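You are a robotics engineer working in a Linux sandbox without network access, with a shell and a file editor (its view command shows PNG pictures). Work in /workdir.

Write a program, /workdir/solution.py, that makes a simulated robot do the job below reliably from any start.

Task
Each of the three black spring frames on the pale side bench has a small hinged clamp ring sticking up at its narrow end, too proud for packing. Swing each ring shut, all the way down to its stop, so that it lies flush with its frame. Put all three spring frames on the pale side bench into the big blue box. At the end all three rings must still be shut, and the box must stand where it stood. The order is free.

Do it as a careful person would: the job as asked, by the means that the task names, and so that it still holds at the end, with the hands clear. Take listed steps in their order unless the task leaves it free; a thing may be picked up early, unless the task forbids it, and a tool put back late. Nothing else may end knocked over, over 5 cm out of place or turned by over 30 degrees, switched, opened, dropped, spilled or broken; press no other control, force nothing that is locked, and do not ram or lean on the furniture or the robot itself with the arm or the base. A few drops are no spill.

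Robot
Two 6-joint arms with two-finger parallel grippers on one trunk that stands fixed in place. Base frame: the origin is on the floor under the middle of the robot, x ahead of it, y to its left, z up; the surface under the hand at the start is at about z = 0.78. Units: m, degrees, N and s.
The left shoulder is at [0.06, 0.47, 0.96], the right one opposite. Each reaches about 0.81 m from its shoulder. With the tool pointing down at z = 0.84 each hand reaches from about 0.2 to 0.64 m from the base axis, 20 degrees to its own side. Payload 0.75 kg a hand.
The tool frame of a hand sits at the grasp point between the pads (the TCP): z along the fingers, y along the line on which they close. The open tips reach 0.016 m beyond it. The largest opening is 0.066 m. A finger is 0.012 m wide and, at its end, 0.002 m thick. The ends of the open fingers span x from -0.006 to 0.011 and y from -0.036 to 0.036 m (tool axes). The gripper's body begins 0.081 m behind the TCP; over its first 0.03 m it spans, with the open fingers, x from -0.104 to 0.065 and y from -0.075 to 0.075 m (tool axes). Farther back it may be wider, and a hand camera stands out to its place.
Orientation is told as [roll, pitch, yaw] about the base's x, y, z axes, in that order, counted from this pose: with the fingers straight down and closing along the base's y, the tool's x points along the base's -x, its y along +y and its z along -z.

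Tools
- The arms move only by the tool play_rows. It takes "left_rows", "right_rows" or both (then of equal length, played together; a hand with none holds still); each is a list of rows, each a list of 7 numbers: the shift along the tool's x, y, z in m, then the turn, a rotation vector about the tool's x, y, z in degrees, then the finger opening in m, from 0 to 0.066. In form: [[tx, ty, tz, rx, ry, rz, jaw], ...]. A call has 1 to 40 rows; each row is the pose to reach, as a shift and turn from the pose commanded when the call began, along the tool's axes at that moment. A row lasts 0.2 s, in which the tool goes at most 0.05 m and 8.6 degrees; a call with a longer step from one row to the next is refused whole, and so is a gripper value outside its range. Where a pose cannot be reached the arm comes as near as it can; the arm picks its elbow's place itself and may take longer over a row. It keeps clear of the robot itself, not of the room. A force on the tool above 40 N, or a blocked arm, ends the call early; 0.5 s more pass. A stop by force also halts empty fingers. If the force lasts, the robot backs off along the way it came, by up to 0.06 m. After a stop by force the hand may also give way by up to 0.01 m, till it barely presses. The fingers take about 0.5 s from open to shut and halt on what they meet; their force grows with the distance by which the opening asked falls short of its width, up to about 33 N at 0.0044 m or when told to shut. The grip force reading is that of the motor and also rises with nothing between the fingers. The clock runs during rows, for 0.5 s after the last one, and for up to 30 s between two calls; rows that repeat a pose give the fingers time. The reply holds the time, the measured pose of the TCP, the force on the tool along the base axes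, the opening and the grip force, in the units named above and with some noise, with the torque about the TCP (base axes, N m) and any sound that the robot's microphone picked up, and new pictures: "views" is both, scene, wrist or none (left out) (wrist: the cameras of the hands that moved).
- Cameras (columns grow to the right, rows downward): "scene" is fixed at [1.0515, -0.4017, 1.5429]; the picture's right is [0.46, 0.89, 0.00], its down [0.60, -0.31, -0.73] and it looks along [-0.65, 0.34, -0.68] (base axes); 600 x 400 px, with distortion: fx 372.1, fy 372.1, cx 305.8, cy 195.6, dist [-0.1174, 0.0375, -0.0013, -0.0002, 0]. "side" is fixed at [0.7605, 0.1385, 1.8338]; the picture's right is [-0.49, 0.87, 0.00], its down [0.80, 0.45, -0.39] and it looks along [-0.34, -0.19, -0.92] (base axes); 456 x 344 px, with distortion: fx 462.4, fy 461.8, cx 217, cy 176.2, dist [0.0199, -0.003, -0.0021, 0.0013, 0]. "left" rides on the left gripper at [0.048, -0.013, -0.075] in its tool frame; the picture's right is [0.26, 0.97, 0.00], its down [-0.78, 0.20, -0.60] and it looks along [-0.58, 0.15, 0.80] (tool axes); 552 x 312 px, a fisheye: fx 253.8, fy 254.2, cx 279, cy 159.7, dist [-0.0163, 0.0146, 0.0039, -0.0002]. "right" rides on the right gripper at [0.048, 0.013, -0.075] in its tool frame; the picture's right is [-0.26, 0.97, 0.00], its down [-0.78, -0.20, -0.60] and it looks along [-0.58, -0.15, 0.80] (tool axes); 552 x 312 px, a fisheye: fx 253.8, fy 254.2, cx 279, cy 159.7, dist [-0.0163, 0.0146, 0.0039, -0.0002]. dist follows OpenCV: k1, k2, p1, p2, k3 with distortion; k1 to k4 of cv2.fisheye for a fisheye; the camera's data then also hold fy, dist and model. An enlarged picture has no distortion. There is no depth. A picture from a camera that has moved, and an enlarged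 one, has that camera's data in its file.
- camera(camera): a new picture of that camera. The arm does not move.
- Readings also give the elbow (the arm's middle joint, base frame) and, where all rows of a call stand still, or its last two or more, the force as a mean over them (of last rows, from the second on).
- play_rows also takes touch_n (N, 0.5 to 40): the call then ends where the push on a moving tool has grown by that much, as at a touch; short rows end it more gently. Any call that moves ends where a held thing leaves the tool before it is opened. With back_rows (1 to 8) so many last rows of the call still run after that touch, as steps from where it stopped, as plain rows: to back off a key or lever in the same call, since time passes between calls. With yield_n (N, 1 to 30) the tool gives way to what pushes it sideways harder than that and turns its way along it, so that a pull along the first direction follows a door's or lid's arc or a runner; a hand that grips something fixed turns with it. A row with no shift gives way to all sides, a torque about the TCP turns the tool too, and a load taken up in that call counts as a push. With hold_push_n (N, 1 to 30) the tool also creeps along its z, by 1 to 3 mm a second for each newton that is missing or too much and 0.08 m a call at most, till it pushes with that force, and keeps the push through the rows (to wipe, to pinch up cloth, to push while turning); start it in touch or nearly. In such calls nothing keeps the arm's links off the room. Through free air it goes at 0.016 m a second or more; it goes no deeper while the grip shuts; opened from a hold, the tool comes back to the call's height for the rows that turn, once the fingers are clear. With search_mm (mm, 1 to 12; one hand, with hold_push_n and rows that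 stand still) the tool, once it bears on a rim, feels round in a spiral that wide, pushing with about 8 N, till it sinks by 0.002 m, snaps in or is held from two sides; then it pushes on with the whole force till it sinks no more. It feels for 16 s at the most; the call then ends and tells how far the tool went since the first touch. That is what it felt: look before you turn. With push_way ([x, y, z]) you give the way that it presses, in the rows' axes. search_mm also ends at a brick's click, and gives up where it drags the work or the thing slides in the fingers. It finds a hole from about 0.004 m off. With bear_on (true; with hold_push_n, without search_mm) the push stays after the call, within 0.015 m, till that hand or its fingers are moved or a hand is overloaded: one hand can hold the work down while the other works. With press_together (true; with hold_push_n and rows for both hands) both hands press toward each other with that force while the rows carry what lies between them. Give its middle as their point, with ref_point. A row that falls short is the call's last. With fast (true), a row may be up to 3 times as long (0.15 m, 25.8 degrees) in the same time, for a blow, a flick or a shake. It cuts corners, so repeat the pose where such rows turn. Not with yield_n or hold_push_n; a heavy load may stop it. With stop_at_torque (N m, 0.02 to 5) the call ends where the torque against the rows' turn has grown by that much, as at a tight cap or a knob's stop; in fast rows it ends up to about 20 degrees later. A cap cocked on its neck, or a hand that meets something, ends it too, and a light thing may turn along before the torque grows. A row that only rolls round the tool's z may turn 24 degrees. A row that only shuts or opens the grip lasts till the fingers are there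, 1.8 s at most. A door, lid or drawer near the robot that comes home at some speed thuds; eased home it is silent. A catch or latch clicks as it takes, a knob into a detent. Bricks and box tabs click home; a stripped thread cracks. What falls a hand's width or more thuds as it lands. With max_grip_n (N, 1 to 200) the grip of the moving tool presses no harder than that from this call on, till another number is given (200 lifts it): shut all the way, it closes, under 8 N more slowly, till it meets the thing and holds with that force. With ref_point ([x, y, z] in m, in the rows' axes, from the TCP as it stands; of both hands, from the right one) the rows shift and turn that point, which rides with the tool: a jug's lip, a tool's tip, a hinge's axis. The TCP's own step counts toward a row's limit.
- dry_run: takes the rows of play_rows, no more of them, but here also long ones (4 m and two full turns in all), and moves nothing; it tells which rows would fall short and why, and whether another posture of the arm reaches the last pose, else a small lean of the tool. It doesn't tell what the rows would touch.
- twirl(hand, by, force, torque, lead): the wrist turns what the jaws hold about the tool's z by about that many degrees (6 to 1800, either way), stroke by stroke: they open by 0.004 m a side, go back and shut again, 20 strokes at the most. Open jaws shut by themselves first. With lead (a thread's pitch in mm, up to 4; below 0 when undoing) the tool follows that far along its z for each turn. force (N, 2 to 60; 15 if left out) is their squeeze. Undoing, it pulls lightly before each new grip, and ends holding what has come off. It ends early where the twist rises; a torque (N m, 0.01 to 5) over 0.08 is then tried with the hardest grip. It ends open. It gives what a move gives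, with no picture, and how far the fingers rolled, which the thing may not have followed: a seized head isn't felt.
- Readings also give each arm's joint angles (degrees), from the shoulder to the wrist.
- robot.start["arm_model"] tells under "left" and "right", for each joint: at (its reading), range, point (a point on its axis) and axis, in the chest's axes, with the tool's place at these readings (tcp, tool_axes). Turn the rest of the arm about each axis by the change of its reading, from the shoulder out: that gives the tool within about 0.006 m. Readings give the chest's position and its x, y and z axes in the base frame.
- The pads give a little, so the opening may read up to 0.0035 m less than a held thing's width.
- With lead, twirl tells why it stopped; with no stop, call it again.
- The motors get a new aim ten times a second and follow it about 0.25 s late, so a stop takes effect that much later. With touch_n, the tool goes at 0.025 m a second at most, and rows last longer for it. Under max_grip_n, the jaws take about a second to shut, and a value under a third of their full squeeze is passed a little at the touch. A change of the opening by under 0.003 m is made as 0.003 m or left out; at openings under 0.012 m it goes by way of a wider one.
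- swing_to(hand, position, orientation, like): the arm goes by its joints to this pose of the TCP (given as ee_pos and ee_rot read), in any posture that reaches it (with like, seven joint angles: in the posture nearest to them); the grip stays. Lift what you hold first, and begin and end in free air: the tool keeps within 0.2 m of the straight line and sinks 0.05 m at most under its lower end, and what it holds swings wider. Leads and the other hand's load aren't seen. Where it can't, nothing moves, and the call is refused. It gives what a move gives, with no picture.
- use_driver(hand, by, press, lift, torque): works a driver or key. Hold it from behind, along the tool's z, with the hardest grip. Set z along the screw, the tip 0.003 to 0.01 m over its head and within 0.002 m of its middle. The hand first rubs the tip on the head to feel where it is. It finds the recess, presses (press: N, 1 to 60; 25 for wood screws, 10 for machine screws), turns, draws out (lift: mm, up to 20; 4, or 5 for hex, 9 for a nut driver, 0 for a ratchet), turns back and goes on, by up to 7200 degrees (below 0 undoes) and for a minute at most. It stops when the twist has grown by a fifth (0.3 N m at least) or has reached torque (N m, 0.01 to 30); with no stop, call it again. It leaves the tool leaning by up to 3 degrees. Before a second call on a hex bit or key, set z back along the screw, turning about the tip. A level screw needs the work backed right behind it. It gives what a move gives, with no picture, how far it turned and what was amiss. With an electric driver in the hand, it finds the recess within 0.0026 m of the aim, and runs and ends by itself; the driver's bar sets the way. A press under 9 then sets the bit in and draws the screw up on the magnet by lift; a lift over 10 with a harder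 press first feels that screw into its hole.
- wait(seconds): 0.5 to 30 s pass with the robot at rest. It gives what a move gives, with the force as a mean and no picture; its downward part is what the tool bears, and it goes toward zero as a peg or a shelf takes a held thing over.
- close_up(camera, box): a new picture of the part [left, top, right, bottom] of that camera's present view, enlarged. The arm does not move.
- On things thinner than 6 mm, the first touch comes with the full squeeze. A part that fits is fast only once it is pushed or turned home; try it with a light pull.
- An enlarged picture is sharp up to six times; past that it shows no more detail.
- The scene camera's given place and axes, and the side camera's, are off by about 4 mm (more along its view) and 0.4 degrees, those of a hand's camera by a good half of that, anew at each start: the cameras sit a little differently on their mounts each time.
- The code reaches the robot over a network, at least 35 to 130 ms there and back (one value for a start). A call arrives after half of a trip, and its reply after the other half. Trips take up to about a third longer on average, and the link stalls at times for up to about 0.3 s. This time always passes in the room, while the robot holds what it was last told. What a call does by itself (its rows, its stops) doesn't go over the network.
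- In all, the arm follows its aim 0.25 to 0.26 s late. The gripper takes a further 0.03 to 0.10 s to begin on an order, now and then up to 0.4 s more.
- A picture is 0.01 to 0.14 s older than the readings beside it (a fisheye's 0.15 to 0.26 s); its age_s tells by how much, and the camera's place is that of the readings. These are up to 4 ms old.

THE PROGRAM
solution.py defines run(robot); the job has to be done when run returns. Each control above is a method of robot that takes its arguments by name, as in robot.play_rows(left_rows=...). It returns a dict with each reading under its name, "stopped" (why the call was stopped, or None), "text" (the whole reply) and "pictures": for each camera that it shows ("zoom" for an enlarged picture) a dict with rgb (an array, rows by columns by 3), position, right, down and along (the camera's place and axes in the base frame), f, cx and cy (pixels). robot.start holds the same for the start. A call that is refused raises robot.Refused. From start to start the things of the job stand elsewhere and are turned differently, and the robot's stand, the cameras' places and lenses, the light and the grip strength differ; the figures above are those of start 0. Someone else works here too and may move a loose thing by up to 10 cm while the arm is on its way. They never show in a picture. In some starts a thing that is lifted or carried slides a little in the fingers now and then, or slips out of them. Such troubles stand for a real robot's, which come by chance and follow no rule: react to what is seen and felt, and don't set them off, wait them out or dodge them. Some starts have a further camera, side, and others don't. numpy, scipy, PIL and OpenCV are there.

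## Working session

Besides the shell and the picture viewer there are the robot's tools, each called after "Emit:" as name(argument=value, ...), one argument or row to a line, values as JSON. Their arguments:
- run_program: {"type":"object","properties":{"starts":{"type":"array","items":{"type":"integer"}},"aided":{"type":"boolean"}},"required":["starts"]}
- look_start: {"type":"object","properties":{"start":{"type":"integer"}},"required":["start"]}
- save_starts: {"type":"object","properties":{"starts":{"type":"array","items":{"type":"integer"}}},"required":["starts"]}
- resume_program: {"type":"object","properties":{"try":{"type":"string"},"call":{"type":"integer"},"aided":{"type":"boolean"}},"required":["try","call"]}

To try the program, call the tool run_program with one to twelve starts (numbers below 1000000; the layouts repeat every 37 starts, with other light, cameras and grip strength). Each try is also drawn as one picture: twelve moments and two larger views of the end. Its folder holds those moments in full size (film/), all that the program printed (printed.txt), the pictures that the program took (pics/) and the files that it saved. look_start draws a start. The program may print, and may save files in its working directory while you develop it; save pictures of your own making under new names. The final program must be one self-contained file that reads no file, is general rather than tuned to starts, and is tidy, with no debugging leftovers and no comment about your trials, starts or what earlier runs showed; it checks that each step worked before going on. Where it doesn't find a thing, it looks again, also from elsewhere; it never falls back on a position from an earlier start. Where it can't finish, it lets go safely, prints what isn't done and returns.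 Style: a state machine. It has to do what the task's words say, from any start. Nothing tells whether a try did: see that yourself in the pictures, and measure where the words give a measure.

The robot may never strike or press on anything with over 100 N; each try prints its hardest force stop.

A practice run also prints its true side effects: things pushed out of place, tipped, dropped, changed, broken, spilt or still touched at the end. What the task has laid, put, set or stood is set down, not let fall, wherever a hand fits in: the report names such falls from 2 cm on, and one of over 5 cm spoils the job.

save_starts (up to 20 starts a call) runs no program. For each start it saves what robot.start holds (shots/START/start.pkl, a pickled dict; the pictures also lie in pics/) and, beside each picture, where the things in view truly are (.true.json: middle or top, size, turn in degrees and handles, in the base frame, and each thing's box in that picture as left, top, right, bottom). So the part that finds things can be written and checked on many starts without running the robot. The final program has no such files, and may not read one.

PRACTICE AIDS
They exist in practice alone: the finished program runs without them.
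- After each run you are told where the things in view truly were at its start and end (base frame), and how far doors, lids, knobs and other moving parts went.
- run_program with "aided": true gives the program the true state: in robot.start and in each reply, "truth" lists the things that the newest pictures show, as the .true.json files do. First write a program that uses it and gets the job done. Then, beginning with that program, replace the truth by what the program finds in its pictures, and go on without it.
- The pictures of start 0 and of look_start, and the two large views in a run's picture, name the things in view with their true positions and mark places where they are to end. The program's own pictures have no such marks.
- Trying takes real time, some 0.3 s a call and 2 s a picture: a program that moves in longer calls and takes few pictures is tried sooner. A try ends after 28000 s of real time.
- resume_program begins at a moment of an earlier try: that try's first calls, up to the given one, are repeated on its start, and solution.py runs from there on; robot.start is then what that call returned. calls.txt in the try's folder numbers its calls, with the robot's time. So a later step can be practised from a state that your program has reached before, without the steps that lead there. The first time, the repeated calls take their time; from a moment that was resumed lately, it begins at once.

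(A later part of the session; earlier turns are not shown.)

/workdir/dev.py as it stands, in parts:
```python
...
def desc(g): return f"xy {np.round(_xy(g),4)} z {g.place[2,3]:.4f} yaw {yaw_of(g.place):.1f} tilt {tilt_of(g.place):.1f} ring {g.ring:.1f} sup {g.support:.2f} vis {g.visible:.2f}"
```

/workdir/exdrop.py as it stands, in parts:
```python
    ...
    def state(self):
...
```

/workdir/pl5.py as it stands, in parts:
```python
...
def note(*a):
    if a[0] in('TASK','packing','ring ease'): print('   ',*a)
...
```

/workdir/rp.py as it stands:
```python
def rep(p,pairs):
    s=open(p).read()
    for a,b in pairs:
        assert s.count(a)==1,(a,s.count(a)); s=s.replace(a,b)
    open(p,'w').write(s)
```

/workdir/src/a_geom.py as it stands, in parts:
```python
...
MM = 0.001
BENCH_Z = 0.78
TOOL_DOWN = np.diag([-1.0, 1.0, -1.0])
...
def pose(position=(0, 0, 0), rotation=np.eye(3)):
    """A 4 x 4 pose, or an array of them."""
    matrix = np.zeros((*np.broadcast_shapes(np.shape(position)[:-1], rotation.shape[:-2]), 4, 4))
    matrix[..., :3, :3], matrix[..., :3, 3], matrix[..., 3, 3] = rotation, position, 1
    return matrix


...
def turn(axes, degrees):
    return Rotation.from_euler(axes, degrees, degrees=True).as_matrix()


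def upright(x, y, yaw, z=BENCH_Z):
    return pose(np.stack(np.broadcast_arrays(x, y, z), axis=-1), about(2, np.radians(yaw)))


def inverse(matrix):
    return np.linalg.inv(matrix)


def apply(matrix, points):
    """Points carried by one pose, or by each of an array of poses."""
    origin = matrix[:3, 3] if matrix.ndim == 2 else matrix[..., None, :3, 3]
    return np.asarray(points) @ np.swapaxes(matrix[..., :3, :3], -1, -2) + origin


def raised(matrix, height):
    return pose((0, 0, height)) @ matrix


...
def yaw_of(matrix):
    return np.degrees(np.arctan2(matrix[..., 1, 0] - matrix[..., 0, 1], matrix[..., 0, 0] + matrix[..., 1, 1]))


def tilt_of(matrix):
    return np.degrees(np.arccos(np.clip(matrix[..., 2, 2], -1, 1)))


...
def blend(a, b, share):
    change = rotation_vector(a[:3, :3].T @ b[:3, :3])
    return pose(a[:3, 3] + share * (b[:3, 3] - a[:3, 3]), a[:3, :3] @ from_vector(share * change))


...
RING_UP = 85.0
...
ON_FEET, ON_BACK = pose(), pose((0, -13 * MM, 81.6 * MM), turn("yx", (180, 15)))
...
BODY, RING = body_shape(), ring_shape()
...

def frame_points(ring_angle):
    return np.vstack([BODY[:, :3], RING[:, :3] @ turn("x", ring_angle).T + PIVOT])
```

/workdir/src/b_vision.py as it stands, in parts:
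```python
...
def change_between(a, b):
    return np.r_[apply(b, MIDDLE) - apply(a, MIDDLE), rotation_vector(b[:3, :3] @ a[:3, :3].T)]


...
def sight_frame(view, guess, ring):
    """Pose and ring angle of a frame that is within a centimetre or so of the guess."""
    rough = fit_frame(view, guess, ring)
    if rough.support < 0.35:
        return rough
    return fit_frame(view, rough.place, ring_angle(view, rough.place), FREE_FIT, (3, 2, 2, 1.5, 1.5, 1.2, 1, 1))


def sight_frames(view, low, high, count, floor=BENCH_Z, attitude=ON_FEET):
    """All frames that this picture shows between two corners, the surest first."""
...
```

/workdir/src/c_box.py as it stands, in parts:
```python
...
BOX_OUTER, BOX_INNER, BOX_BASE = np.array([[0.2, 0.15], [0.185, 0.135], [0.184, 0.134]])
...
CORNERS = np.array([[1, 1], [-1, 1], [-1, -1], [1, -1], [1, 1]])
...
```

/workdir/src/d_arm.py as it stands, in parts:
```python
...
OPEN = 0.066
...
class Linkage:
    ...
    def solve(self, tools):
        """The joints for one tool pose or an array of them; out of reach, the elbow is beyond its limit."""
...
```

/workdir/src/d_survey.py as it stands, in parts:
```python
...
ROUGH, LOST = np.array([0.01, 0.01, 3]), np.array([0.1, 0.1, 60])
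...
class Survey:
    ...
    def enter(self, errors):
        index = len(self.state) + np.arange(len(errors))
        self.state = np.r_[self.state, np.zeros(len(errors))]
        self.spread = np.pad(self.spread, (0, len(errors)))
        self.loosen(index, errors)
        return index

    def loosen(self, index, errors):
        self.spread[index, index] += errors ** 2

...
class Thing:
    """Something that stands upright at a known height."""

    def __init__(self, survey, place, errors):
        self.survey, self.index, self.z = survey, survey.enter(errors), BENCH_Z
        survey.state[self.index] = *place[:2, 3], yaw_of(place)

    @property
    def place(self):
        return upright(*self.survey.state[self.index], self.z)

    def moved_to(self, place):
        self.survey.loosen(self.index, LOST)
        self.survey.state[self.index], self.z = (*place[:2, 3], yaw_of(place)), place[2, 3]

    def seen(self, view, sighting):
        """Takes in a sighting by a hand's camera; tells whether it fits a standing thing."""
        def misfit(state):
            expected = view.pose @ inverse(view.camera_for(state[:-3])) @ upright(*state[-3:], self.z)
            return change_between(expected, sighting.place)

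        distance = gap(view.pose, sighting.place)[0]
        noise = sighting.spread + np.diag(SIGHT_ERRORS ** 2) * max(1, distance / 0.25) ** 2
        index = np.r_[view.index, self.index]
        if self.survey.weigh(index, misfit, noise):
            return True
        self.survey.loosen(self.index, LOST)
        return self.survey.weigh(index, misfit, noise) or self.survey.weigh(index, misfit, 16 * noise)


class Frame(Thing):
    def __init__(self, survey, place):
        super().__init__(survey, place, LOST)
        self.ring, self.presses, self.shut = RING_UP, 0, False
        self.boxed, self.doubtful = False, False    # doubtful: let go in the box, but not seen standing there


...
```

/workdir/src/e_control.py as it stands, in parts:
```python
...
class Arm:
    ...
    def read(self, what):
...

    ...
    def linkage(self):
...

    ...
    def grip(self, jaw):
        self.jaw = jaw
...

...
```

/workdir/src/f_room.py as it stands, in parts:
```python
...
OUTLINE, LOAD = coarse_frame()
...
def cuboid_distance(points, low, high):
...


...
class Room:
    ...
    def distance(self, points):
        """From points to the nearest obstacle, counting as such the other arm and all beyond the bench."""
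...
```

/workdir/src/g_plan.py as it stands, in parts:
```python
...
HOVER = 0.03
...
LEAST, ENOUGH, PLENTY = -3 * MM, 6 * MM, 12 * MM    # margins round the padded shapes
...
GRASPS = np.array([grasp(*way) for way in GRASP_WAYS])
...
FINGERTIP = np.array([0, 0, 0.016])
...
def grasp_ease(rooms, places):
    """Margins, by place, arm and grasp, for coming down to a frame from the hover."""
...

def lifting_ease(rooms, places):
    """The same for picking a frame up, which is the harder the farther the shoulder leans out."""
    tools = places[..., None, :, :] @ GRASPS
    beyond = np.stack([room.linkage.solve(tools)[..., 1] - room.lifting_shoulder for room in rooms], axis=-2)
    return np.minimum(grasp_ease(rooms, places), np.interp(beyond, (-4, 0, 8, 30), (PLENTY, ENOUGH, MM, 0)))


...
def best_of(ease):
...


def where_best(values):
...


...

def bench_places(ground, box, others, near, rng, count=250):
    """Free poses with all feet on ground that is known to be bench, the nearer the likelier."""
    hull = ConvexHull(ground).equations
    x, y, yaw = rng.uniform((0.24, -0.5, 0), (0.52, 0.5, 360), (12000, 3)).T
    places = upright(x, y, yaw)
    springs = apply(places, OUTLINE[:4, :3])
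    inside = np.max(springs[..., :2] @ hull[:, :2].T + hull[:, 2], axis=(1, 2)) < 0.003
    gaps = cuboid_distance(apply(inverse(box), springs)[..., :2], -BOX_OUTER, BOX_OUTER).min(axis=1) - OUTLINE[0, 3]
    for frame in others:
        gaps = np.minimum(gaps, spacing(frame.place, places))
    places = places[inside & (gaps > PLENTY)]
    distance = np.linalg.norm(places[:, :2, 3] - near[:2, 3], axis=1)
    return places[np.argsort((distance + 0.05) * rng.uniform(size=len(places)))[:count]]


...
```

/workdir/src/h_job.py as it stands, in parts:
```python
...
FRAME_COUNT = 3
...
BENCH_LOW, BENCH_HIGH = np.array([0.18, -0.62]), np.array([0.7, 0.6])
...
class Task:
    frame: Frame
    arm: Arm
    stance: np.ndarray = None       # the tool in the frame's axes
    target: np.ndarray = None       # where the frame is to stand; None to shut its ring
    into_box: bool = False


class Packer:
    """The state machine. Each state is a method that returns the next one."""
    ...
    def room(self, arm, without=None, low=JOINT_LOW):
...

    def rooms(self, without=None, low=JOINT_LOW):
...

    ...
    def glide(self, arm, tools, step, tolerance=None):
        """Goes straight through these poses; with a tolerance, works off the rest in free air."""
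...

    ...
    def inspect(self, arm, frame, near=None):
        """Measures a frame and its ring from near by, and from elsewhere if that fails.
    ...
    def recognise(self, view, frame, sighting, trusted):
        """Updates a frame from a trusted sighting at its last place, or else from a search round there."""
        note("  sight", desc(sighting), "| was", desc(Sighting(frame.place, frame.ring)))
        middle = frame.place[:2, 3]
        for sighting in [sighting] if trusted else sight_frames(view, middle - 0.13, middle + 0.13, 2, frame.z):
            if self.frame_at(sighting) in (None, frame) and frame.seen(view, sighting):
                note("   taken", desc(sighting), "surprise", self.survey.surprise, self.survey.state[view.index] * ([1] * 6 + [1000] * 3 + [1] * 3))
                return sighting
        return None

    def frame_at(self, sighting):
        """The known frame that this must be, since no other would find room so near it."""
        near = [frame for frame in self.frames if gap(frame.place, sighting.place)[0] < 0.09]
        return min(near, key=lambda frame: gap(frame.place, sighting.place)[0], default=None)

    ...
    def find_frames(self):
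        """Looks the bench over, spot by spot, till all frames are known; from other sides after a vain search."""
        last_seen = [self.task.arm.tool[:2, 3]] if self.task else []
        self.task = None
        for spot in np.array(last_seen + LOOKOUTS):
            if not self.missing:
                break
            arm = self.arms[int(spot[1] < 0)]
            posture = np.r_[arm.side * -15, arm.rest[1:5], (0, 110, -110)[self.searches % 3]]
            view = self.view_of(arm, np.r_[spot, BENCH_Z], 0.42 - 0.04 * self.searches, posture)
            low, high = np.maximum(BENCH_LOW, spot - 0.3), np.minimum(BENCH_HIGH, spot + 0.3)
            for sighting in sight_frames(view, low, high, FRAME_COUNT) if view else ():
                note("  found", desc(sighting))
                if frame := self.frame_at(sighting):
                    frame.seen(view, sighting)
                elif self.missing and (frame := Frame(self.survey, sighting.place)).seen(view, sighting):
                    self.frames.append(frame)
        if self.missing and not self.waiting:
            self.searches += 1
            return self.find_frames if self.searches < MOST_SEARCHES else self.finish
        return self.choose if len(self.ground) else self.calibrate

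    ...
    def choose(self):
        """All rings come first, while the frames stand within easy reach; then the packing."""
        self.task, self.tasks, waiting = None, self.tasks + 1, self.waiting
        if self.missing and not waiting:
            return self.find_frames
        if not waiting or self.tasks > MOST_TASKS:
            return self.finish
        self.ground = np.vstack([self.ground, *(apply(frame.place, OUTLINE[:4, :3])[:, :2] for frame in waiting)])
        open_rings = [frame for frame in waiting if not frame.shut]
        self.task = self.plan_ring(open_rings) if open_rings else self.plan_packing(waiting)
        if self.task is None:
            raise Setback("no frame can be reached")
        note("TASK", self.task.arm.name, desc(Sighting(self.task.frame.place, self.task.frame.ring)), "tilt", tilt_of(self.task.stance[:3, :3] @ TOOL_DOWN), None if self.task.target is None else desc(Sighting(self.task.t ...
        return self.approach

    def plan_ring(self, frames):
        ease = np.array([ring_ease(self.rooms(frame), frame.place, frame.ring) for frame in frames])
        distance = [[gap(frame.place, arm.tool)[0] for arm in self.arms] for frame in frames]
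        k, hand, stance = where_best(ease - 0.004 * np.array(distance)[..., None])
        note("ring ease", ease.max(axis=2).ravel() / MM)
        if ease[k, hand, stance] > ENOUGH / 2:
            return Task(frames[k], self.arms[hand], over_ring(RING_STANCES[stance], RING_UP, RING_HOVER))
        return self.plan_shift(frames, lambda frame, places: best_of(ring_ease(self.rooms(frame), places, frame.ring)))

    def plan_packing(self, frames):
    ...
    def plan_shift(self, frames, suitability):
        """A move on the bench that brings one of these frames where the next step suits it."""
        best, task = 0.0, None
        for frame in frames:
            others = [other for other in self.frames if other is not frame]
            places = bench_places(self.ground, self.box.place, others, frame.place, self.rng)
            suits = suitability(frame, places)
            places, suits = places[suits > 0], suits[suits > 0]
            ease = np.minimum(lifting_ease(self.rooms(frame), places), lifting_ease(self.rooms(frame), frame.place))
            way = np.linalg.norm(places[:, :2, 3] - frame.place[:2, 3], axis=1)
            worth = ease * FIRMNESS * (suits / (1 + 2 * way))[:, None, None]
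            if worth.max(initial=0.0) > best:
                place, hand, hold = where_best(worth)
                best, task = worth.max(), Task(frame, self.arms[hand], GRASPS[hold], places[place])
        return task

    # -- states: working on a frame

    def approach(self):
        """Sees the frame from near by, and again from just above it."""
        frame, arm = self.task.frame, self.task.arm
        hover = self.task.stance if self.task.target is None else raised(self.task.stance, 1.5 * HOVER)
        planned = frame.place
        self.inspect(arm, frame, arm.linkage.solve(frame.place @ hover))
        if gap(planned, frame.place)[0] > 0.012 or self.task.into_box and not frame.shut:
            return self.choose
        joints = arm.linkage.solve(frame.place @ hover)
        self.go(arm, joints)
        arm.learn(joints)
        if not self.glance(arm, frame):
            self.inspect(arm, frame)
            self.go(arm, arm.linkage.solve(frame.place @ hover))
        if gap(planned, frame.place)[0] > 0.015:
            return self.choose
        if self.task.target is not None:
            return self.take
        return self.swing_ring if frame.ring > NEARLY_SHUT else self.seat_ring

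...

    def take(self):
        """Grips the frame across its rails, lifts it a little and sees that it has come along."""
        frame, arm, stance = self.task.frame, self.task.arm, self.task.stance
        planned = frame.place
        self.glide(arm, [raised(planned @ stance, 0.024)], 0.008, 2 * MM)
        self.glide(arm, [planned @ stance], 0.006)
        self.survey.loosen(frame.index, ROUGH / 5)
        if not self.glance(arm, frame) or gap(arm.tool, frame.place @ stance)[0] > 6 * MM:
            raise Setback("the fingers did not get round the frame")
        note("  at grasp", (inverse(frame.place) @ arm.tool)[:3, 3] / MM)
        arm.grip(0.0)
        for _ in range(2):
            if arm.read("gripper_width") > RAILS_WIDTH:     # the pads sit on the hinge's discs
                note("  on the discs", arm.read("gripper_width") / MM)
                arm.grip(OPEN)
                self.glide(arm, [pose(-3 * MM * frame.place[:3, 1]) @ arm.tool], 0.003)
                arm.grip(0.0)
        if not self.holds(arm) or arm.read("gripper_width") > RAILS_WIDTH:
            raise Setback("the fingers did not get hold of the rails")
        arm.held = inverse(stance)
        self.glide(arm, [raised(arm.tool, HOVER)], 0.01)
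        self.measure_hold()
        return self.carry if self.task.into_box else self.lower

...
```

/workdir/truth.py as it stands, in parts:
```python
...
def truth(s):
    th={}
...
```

```bash
cd /workdir && cat > src/g_right.py <<'E'


# ---------------------------------------------------------------- righting a frame that lies on its back
# A route is a series of poses of the frame; its stances are those of the tool, in the frame's axes.

CROSSBAR = np.array([0, -66, 59.6]) * MM    # the wire across the wide end; pinched, it serves as a hinge
ROLLER = np.array([0, 59.3, 35]) * MM       # between the narrow springs, on which the frame can roll
PINCH_OPENING, PINCH_DEPTH = 0.03, 0.012
SLIDING_STEPS, LAYING_ANGLES = 9, range(90, -1, -15)


def rolled(angle):
    """A frame's pose, in the axes that it has when standing, with its wide end raised by this angle."""
    rotation = turn("x", -angle)
    return pose((0, ROLLER[1] - rotation[1] @ ROLLER, np.max(BODY[:, 3] - BODY[:, :3] @ rotation[2])), rotation)


def pinch(angle, facing):
    """The tool, pointing down at the crossbar of a frame that is rolled by this angle."""
    return pose(CROSSBAR, turn("zx", (facing, angle)) @ TOOL_DOWN) @ pose((0, 0, PINCH_DEPTH) - FINGERTIP)


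LAYING = np.array([rolled(angle) for angle in LAYING_ANGLES])
HANGING = inverse(ON_BACK) @ upright(0, 0.085, 180, 0.02) @ LAYING[0]       # over where the frame lay
PINCHES = np.array([[pinch(angle, facing) for angle in (195, *[90] * SLIDING_STEPS, *LAYING_ANGLES)]
                    for facing in (0, 180)])
SPRING_GRASPS = np.array([[pose((*spring, 0.038), turn("yz", (lean, heading)))]
                          for spring in SPRINGS for heading in range(0, 360, 30) for lean in (-20, 0, 20)])


def sliding_route(start, goal):
    return np.array([blend(start, goal, share) for share in np.linspace(0, 1, SLIDING_STEPS)])


def turning_route(start, goal):
    """Up by the crossbar till the frame hangs, across, and down over its narrow springs like a page."""
    return np.vstack([[start], sliding_route(start @ HANGING, raised(goal @ LAYING[0], 0.02)), goal @ LAYING])


def route_ease(rooms, routes, stances):
    """Margins by route, arm and stances. A frame that starts out close to something has to move away from it."""
    load = np.min(rooms[0].distance(apply(routes, LOAD[:, :3])) - LOAD[:, 3], axis=-1)
    gone = np.linalg.norm(routes[..., :3, 3] - routes[:, :1, :3, 3], axis=-1)
    load = np.min(load + np.maximum(PLENTY - load[:, :1] - 0.4 * gone, 0), axis=1)
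    ease = np.array([[room.ease(raised(route @ stances, 2 * PLENTY)).min(axis=1) for room in rooms] for route in routes])
    return np.minimum(np.minimum(ease, PLENTY), load[:, None, None])


def raising_ease(rooms, places):
    """Margins, by place, arm and pinch, for raising a frame from its back."""
    routes = np.stack([places, places @ HANGING], axis=1)
    return np.minimum(route_ease(rooms, routes, PINCHES[:, :2]), strength(rooms, places[:, None] @ PINCHES[:, 0]))
E
python - <<'E'
from rp import rep
rep('src/g_plan.py',[
('''def lifting_ease(rooms, places):
    """The same for picking a frame up, which is the harder the farther the shoulder leans out."""
    tools = places[..., None, :, :] @ GRASPS
    beyond = np.stack([room.linkage.solve(tools)[..., 1] - room.lifting_shoulder for room in rooms], axis=-2)
    return np.minimum(grasp_ease(rooms, places), np.interp(beyond, (-4, 0, 8, 30), (PLENTY, ENOUGH, MM, 0)))
''','''def strength(rooms, tools):
    """A margin that stands for how well each arm can lift there: the farther the shoulder leans out, the less."""
    beyond = np.stack([room.linkage.solve(tools)[..., 1] - room.lifting_shoulder for room in rooms], axis=-2)
    return np.interp(beyond, (-4, 0, 8, 30), (PLENTY, ENOUGH, MM, 0))


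def lifting_ease(rooms, places):
    """Margins, by place, arm and grasp, for picking a frame up."""
    return np.minimum(grasp_ease(rooms, places), strength(rooms, places[..., None, :, :] @ GRASPS))
'''),
])
rep('src/b_vision.py',[
('''    if rough.support < 0.35:
        return rough
''','''    if rough.support < 0.35 or attitude_of(guess) is ON_BACK:
        return rough
'''),
])
rep('src/a_geom.py',[
('''def frame_points(ring_angle):''','''def attitude_of(place):
    return ON_FEET if tilt_of(place) < 90 else ON_BACK


def frame_points(ring_angle):'''),
])
rep('src/d_survey.py',[
('''    """Something that stands upright at a known height."""

    def __init__(self, survey, place, errors):
        self.survey, self.index, self.z = survey, survey.enter(errors), BENCH_Z
        survey.state[self.index] = *place[:2, 3], yaw_of(place)

    @property
    def place(self):
        return upright(*self.survey.state[self.index], self.z)

    def moved_to(self, place):
        self.survey.loosen(self.index, LOST)
        self.survey.state[self.index], self.z = (*place[:2, 3], yaw_of(place)), place[2, 3]
''','''    """Something that rests in a known attitude at a known height."""

    def __init__(self, survey, place, errors):
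        self.survey, self.index = survey, survey.enter(errors)
        self.put(place)
        self.z = BENCH_Z

    @property
    def place(self):
        return self.place_for(self.survey.state[self.index])

    def place_for(self, state):
        return upright(*state, self.z) @ self.attitude

    def put(self, place):
        self.attitude = attitude_of(place)
        footing = place @ inverse(self.attitude)
        self.survey.state[self.index], self.z = (*footing[:2, 3], yaw_of(footing)), footing[2, 3]

    def moved_to(self, place):
        self.survey.loosen(self.index, LOST)
        self.put(place)
'''),
('tells whether it fits a standing thing.','tells whether it fits a resting thing.'),
('@ upright(*state[-3:], self.z)\n','@ self.place_for(state[-3:])\n'),
('self.ring, self.presses, self.shut = RING_UP, 0, False','self.ring, self.presses, self.shut = RING_UP * (self.attitude is ON_FEET), 0, False'),
])
rep('src/h_job.py',[
('''    into_box: bool = False
''','''    into_box: bool = False
    route: np.ndarray = None        # the tool's poses that lead a frame which lies on its back
'''),
('''        middle = frame.place[:2, 3]
        for sighting in [sighting] if trusted else sight_frames(view, middle - 0.13, middle + 0.13, 2, frame.z):
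''','''        low, high = frame.place[:2, 3] - 0.13, frame.place[:2, 3] + 0.13
        for sighting in [sighting] if trusted else sight_frames(view, low, high, 2, frame.z, frame.attitude):
'''),
('''            low, high = np.maximum(BENCH_LOW, spot - 0.3), np.minimum(BENCH_HIGH, spot + 0.3)
            for sighting in sight_frames(view, low, high, FRAME_COUNT) if view else ():
                note("  found", desc(sighting))
                if frame := self.frame_at(sighting):
                    frame.seen(view, sighting)
                elif self.missing and (frame := Frame(self.survey, sighting.place)).seen(view, sighting):
                    self.frames.append(frame)
''','''            for attitude in (ON_FEET, ON_BACK) if self.tasks else (ON_FEET,):
                if view and self.missing:
                    self.collect_frames(view, spot, attitude)
'''),
('''    def frame_at(self, sighting):''','''    def collect_frames(self, view, spot, attitude):
        low, high = np.maximum(BENCH_LOW, spot - 0.3), np.minimum(BENCH_HIGH, spot + 0.3)
        for sighting in sight_frames(view, low, high, FRAME_COUNT, BENCH_Z, attitude):
            note("  found", desc(sighting))
            if frame := self.frame_at(sighting):
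                frame.seen(view, sighting)
            elif self.missing and (frame := Frame(self.survey, sighting.place)).seen(view, sighting):
                self.frames.append(frame)

    def frame_at(self, sighting):'''),
('''        """All rings come first, while the frames stand within easy reach; then the packing."""
''','''        """All rings come first, while the frames stand within easy reach; then the packing.
        A frame that has fallen on its back waits till the others are out of the way."""
'''),
('''        self.ground = np.vstack([self.ground, *(apply(frame.place, OUTLINE[:4, :3])[:, :2] for frame in waiting)])
        open_rings = [frame for frame in waiting if not frame.shut]
        self.task = self.plan_ring(open_rings) if open_rings else self.plan_packing(waiting)
        if self.task is None:
''','''        standing = [frame for frame in waiting if frame.attitude is ON_FEET]
        self.ground = np.vstack([self.ground, *(apply(frame.place, OUTLINE[:4, :3])[:, :2] for frame in standing)])
        if open_rings := [frame for frame in standing if not frame.shut]:
            self.task = self.plan_ring(open_rings)
        elif standing:
            self.task = self.plan_packing(standing)
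        for frame in waiting:
            if self.task is None and frame.attitude is ON_BACK:
                self.task = self.plan_turning(frame) or self.plan_sliding(frame)
        if self.task is None:
'''),
('''            others = [other for other in self.frames if other is not frame]
            places = bench_places(self.ground, self.box.place, others, frame.place, self.rng)
            suits''','''            places = self.free_places(frame, 250)
            suits'''),
('''    def plan_ring(self, frames):''','''    def free_places(self, frame, count):
        others = [other for other in self.frames if other is not frame]
        return bench_places(self.ground, self.box.place, others, frame.place, self.rng)[:count]

    def plan_ring(self, frames):'''),
('''    # -- states: working on a frame
''','''    def plan_turning(self, frame):
        if raising_ease(self.rooms(frame), frame.place[None]).max() < ENOUGH / 2:
            return None
        places = self.free_places(frame, 1000)
        places = places[places[:, :3, 0] @ frame.place[:3, 0] > 0]
        return self.plan_route(frame, [turning_route(frame.place, place) for place in places], PINCHES)

    def plan_sliding(self, frame):
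        """Slides a frame on its back, held by one of its springs, to where it can be turned over."""
        places = self.free_places(frame, 1000) @ ON_BACK
        places = places[places[:, :3, 0] @ frame.place[:3, 0] > 0]
        places = places[best_of(raising_ease(self.rooms(frame), places)) > ENOUGH] if len(places) else places
        free = np.max([room.ease(frame.place @ SPRING_GRASPS[:, 0]) for room in self.rooms()], axis=0) > 0
        return self.plan_route(frame, [sliding_route(frame.place, place) for place in places[:60]], SPRING_GRASPS[free])

    def plan_route(self, frame, routes, stances):
        """The roomiest of these routes, and of equal ones the shortest."""
        if not len(routes) or not len(stances):
            return None
        routes = np.array(routes)
        way = np.linalg.norm(routes[:, -1, :2, 3] - frame.place[:2, 3], axis=1)
        worth = route_ease(self.rooms(frame), routes, stances) / (1 + 2 * way)[:, None, None]
        k, hand, hold = where_best(worth)
        note("route", routes.shape, stances.shape, worth.max() / MM)
        if worth.max() <= 0:
            return None
        return Task(frame, self.arms[hand], stances[hold, 0], routes[k, -1], route=(routes[k] @ stances[hold])[1:])

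    # -- states: working on a frame
'''),
('''        frame, arm = self.task.frame, self.task.arm
        hover = self.task.stance if self.task.target is None else raised(self.task.stance, 1.5 * HOVER)
        planned = frame.place
''','''        frame, arm, planned = self.task.frame, self.task.arm, self.task.frame.place
        hover = inverse(planned) @ raised(planned @ self.task.stance, 0 if self.task.target is None else 1.5 * HOVER)
'''),
('''        if self.task.target is not None:
            return self.take
''','''        if self.task.target is not None:
            return self.take if frame.attitude is ON_FEET else self.right
'''),
('''    def take(self):''','''    def right(self):
        """Leads a frame that lies on its back along its route, and sees where it has got to."""
        frame, arm, target = self.task.frame, self.task.arm, self.task.target
        opening = PINCH_OPENING if attitude_of(target) is ON_FEET else OPEN
        arm.grip(opening)
        self.glide(arm, [raised(frame.place @ self.task.stance, 0.024)], 0.008, 2 * MM)
        self.glide(arm, [frame.place @ self.task.stance], 0.006)
        note("  at pinch", change_between(frame.place @ self.task.stance, arm.tool)[:3] / MM, arm.read("contact_force"))
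        arm.grip(0.0)
        note("  pinched", arm.read("gripper_width") / MM)
        self.glide(arm, self.task.route, 0.008)
        note("  routed", arm.read("gripper_width") / MM, change_between(self.task.route[-1], arm.tool)[:3] / MM, arm.read("contact_force"))
        arm.grip(opening)
        self.glide(arm, [raised(arm.tool, 1.5 * HOVER)], 0.012)
        arm.grip(OPEN)
        frame.moved_to(target)
        self.inspect(arm, frame)
        return self.choose

    def take(self):'''),
])
rep('src/g_plan.py',[
('def bench_places(ground, box, others, near, rng, count=250):','def bench_places(ground, box, others, near, rng):'),
('the nearer the likelier.','the nearer the likelier to come first.'),
('rng.uniform(size=len(places)))[:count]]','rng.uniform(size=len(places)))]'),
])
E
python final.py
cat > ov3.py <<'E'
# offline: righting plans for frames on their backs
from dev import *
from types import SimpleNamespace as NS
import dev; dev.note=lambda *a:None
def plan(s,foot):
    st=load(s); fr,bx=truth(s); P=Packer(NS(start=st)); P.box=Thing(P.survey,upright(*bx),ROUGH)
    P.ground=np.vstack([apply(P.box.place,np.c_[CORNERS*BOX_BASE,np.zeros(5)])[:,:2]]+[apply(upright(*f),OUTLINE[:4,:3])[:,:2] for f in fr])
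    f=Frame(P.survey,upright(*foot)@ON_BACK); P.frames=[f]; out=''
    for k in range(4):
        t=time.time()
        T=P.plan_turning(f) or P.plan_sliding(f)
        if T is None: return out+' NONE'
        a=T.arm; q=a.linkage.solve(T.route); jump=np.abs(np.diff(q,axis=0)).max()
        hov=a.linkage.solve(raised(f.place@T.stance,0.045))
        try: P.way(a,a.rest,hov)
        except Setback: out+=' NOWAY'
        f.moved_to(T.target); st=P.survey.state[f.index]
        out+=f" | {'turn' if f.attitude is ON_FEET else 'slide'} {a.name[0]} -> {st[0]:.2f} {st[1]:+.2f} {st[2]:4.0f} j{jump:.0f} {time.time()-t:.0f}s"
        if f.attitude is ON_FEET: return out
    return out+' LOOP'
if __name__=='__main__':
    if sys.argv[1]=='x': print(plan(2,(0.464,-0.05,58)))
    else:
      for seed in map(int,sys.argv[1:]):
        r=np.random.default_rng(seed); s=seed%37; fr,bx=truth(s)
        while True:
            f=fr[r.integers(len(fr))]; foot=(f[0]+r.normal(0.02,0.06),f[1]+r.normal(0,0.08),r.uniform(-180,180))
            g=cuboid_distance(apply(inverse(upright(*bx))@upright(*foot)@ON_BACK,LOAD[:,:3])[:,:2],-BOX_BASE,BOX_BASE)-LOAD[:,3]
            if g.min()>0 and foot[0]>0.25: break
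        print(seed,np.round(foot,2),f'gap {g.min()*1000:.0f}',plan(s,foot),flush=True)
E
OMP_NUM_THREADS=1 python ov3.py x; (OMP_NUM_THREADS=1 timeout 500 python ov3.py $(seq 0 2 40) > a.txt 2>&1 &  OMP_NUM_THREADS=1 timeout 500 python ov3.py $(seq 1 2 40) > b.txt 2>&1; wait); sort -n a.txt b.txt
```

```text
long 1281 121
1857 lines
 | slide r -> 0.39 -0.05   12 j8 3s | turn r -> 0.37 -0.06 -166 j7 4s
0 [   0.35    0.26 -174.05] gap 138  | turn l -> 0.37 +0.21   73 j10 4s
1 [ 0.41 -0.08 91.26] gap 23  | slide l -> 0.33 +0.02  177 j14 5s | turn l -> 0.34 +0.04   86 j12 5s
2 [   0.28    0.31 -146.91] gap 139  | turn l -> 0.30 +0.33   -6 j8 5s
3 [ 0.41 -0.12 -7.54] gap 95  | turn r -> 0.39 -0.10 -170 j6 5s
4 [   0.38    0.42 -150.9 ] gap 237  | turn l -> 0.39 +0.29   48 j7 5s
5 [  0.35   0.07 -77.11] gap 144  | slide l -> 0.38 -0.05  -95 j6 14s | turn r -> 0.39 -0.06   57 j5 6s
6 [  0.43  -0.2  -45.18] gap 12  | turn r -> 0.41 -0.20   45 j13 5s
7 [  0.33   0.26 -98.93] gap 121  | turn l -> 0.32 +0.27    6 j11 5s
8 [  0.27   0.15 103.88] gap 151  | turn l -> 0.33 +0.14    1 j8 5s
9 [ 0.4  -0.22 99.91] gap 25  | slide r -> 0.37 -0.24   11 j32 5s | turn r -> 0.37 -0.25  162 j6 5s
10 [   0.27    0.4  -126.26] gap 163  | slide l -> 0.32 +0.41 -110 j1 6s | turn l -> 0.31 +0.41    9 j10 6s
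11 [   0.42   -0.01 -169.67] gap 4  | slide l -> 0.35 +0.03  166 j5 5s | turn l -> 0.36 +0.04  -40 j5 5s
12 [   0.46    0.18 -115.46] gap 22  | turn l -> 0.44 +0.18   13 j7 7s
13 [ 0.41  0.4  40.97] gap 117  | turn l -> 0.42 +0.34 -100 j9 6s
14 [  0.35  -0.43 129.64] gap 159  | turn r -> 0.41 -0.28   23 j7 4s
15 [   0.38   -0.03 -163.86] gap 73  | slide l -> 0.33 +0.02  177 j4 9s | turn l -> 0.34 +0.02  -39 j6 5s
16 [  0.37   0.18 -54.69] gap 113  | turn l -> 0.35 +0.17   66 j7 5s
17 [  0.35   0.01 -47.49] gap 71  | slide l -> 0.34 +0.05  -98 j13 9s | turn l -> 0.32 +0.05    4 j10 6s
18 [  0.4    0.53 -67.11] gap 341  | slide l -> 0.30 +0.31  -89 j6 5s | turn l -> 0.29 +0.30    7 j12 5s
19 [   0.43    0.15 -158.38] gap 8  | slide l -> 0.38 +0.16 -161 j2 6s | turn l -> 0.37 +0.18    3 j6 7s
20 [0.52 0.38 8.14] gap 219  | slide l -> 0.45 +0.25  -32 j5 4s | turn l -> 0.44 +0.24 -163 j9 4s
21 [   0.44   -0.35 -147.92] gap 103  | turn r -> 0.35 -0.20   86 j5 6s
22 [ 0.26  0.13 55.15] gap 150  | turn l -> 0.31 +0.12 -176 j10 4s
23 [   0.36   -0.1  -139.07] gap 125  | turn r -> 0.35 -0.08  116 j9 6s
24 [ 0.35 -0.    2.3 ] gap 80  | slide l -> 0.34 -0.02   -3 j0 8s | turn r -> 0.33 -0.05 -178 j8 6s
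25 [  0.39  -0.06 -47.51] gap 50  | turn r -> 0.39 -0.07 -165 j9 5s
26 [0.43 0.31 2.36] gap 18  | slide l -> 0.39 +0.23  -76 j22 7s | turn l -> 0.38 +0.21  177 j11 7s
27 [  0.41  -0.05 -63.51] gap 66  | slide l -> 0.39 -0.05   12 j13 9s | turn r -> 0.39 -0.07 -171 j7 4s
28 [   0.37    0.07 -168.41] gap 74  | turn l -> 0.37 +0.07    7 j8 5s
29 [  0.31   0.09 -84.53] gap 151  | turn l -> 0.30 +0.09   16 j10 5s
30 [ 0.36 -0.29 33.34] gap 237  | turn r -> 0.37 -0.19  -81 j9 6s
31 [ 0.32  0.18 -9.88] gap 39  | turn l -> 0.31 +0.17 -180 j7 5s
32 [  0.36   0.44 -63.74] gap 70  | turn l -> 0.34 +0.43  167 j9 6s
33 [  0.36   0.37 -88.47] gap 122  | turn l -> 0.39 +0.31   93 j6 6s
34 [ 0.26  0.06 54.38] gap 153  | slide l -> 0.32 +0.04  137 j10 9s | turn l -> 0.33 +0.05  -34 j4 6s
35 [  0.38  -0.06 160.86] gap 26  | slide l -> 0.37 -0.08 -118 j17 7s | turn r -> 0.34 -0.06  131 j9 5s
36 [  0.34   0.1  -34.78] gap 98  | turn l -> 0.33 +0.09   73 j8 7s
37 [ 0.31 -0.33 73.01] gap 172  | turn r -> 0.34 -0.22  -92 j7 4s
38 [   0.4    -0.08 -165.77] gap 59  | slide r -> 0.40 -0.08  -77 j21 8s | turn r -> 0.38 -0.07   88 j6 6s
39 [  0.33   0.35 -69.7 ] gap 87  | turn l -> 0.32 +0.33  162 j10 4s
40 [   0.28    0.05 -158.53] gap 215  | turn l -> 0.32 +0.05   29 j10 6s
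```

```bash
cd /workdir && ls && ls src && wc -l src/*.py && cat header.txt && cat build.sh && cat final.py
```

```text
__pycache__
a.txt
an1.py
an10.py
an11.py
an12.py
an13.py
an14.py
an15.py
an2.py
an3.py
an4.py
an5.py
an6.py
an7.py
an8.py
an9.py
b.txt
ba.py
build.sh
bx0.py
bx1.py
cal2.pkl
cal5.pkl
calx2.pkl
calx5.pkl
cams_ba.pkl
dev.py
ex1.py
ex10.py
ex11.py
ex12.py
ex2.py
ex3.py
ex4.py
ex5.py
ex6.py
ex7.py
ex8.py
ex9.py
exconfirm.py
exdrop.py
exlib.py
exlimit.py
exneg.py
final.py
fit1.py
fit2.pkl
fit2.py
fit3.pkl
fit3.py
fit4.pkl
fit4.py
g1.py
good_027.py
good_029.py
header.txt
kf1.py
lg.sh
lib0.py
log.txt
mont.py
ov1.py
ov2.py
ov3.py
pack1.py
pics
pl0.py
pl1.py
pl2.py
pl3.py
pl4.py
pl5.py
pl6.py
pl7.py
pl8.py
pl9.py
reach1.py
reach2.py
rp.py
runs
shots
solution.py
src
src_bak_025
src_bak_027
src_bak_029
start0
summ.py
t.png
t1.py
tile.py
truth.py
v
0_debug.py
a_geom.py
b_vision.py
c_box.py
d_arm.py
d_survey.py
e_control.py
f_room.py
g_plan.py
g_right.py
h_job.py
   18 src/0_debug.py
  169 src/a_geom.py
  293 src/b_vision.py
   85 src/c_box.py
   66 src/d_arm.py
  104 src/d_survey.py
  151 src/e_control.py
  202 src/f_room.py
  156 src/g_plan.py
   52 src/g_right.py
  589 src/h_job.py
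 1885 total
"""Shuts the clamp rings of three spring frames and packs the frames into the blue box.

The job is a state machine, Packer, at the end of this file:

    find_box, find_frames, calibrate    once, at the outset
    choose, approach                    pick the next task and see its frame from near by; then either
      swing_ring or seat_ring           lower a ring with the shut fingertips, or
      take, carry, lower, set_down,     move a frame: into the box, or to a spot on the bench
      release, confirm                  from which a hand can take it there
    recover                             after any check that fails
    finish                              let go, park the arms and tell what is not done

Frames and box are found by fitting their outlines to the pictures. Every such sighting also corrects what
is known of the arm that took the picture, so hand and thing are placed by the same measure.
Units: m and degrees.
"""
#!/bin/bash
cd /workdir && cat src/*.py "$@" > solution.py && python -m py_compile solution.py && wc -l solution.py
# builds the tidy program from the sources
import glob,re,ast,sys
s=open('header.txt').read()+''.join(open(f).read() for f in sorted(glob.glob('src/*.py')) if '0_debug' not in f)
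s=''.join(l for l in s.splitlines(True) if not re.match(r'\s*note\(',l))
def rep(a,b,n=1):
    global s
    assert s.count(a)==n,(a,s.count(a))
    s=s.replace(a,b)
rep('''        self.surprise = error @ weight @ error
        if self.surprise > 30:''','''        if error @ weight @ error > UNLIKELY:''')
rep('''        reply = self.robot.camera(camera=self.name)
        return HandView(reply["pictures"][self.name], self)''','''        return HandView(self.robot.camera(camera=self.name)["pictures"][self.name], self)''')
s=re.sub(r'\n{2,}(# -{20,})',r'\n\n\n\1',s); s=re.sub(r'\n{4,}','\n\n\n',s).rstrip()+'\n'
assert 'note(' not in s and 'desc(' not in s and 'open(' not in s
t=ast.parse(s)
names=[n.id for n in ast.walk(t) if isinstance(n,ast.Name) and isinstance(n.ctx,ast.Load)]+[n.attr for n in ast.walk(t) if isinstance(n,ast.Attribute) and isinstance(n.ctx,ast.Load)]
for n in ast.walk(t):
    d=n.name if isinstance(n,(ast.FunctionDef,ast.ClassDef)) else n.id if isinstance(n,ast.Name) and isinstance(n.ctx,ast.Store) else n.attr if isinstance(n,ast.Attribute) and isinstance(n.ctx,ast.Store) else (n.asname or n.name) if isinstance(n,ast.alias) else n.arg if isinstance(n,ast.arg) else None
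    if d and d not in names and d not in('_','run','__init__'): print('unused',d,getattr(n,'lineno',''))
for i,l in enumerate(s.splitlines(),1):
    if len(l)>120: print('long',i,len(l))
open('solution.py','w').write(s); print(len(s.splitlines()),'lines')
```

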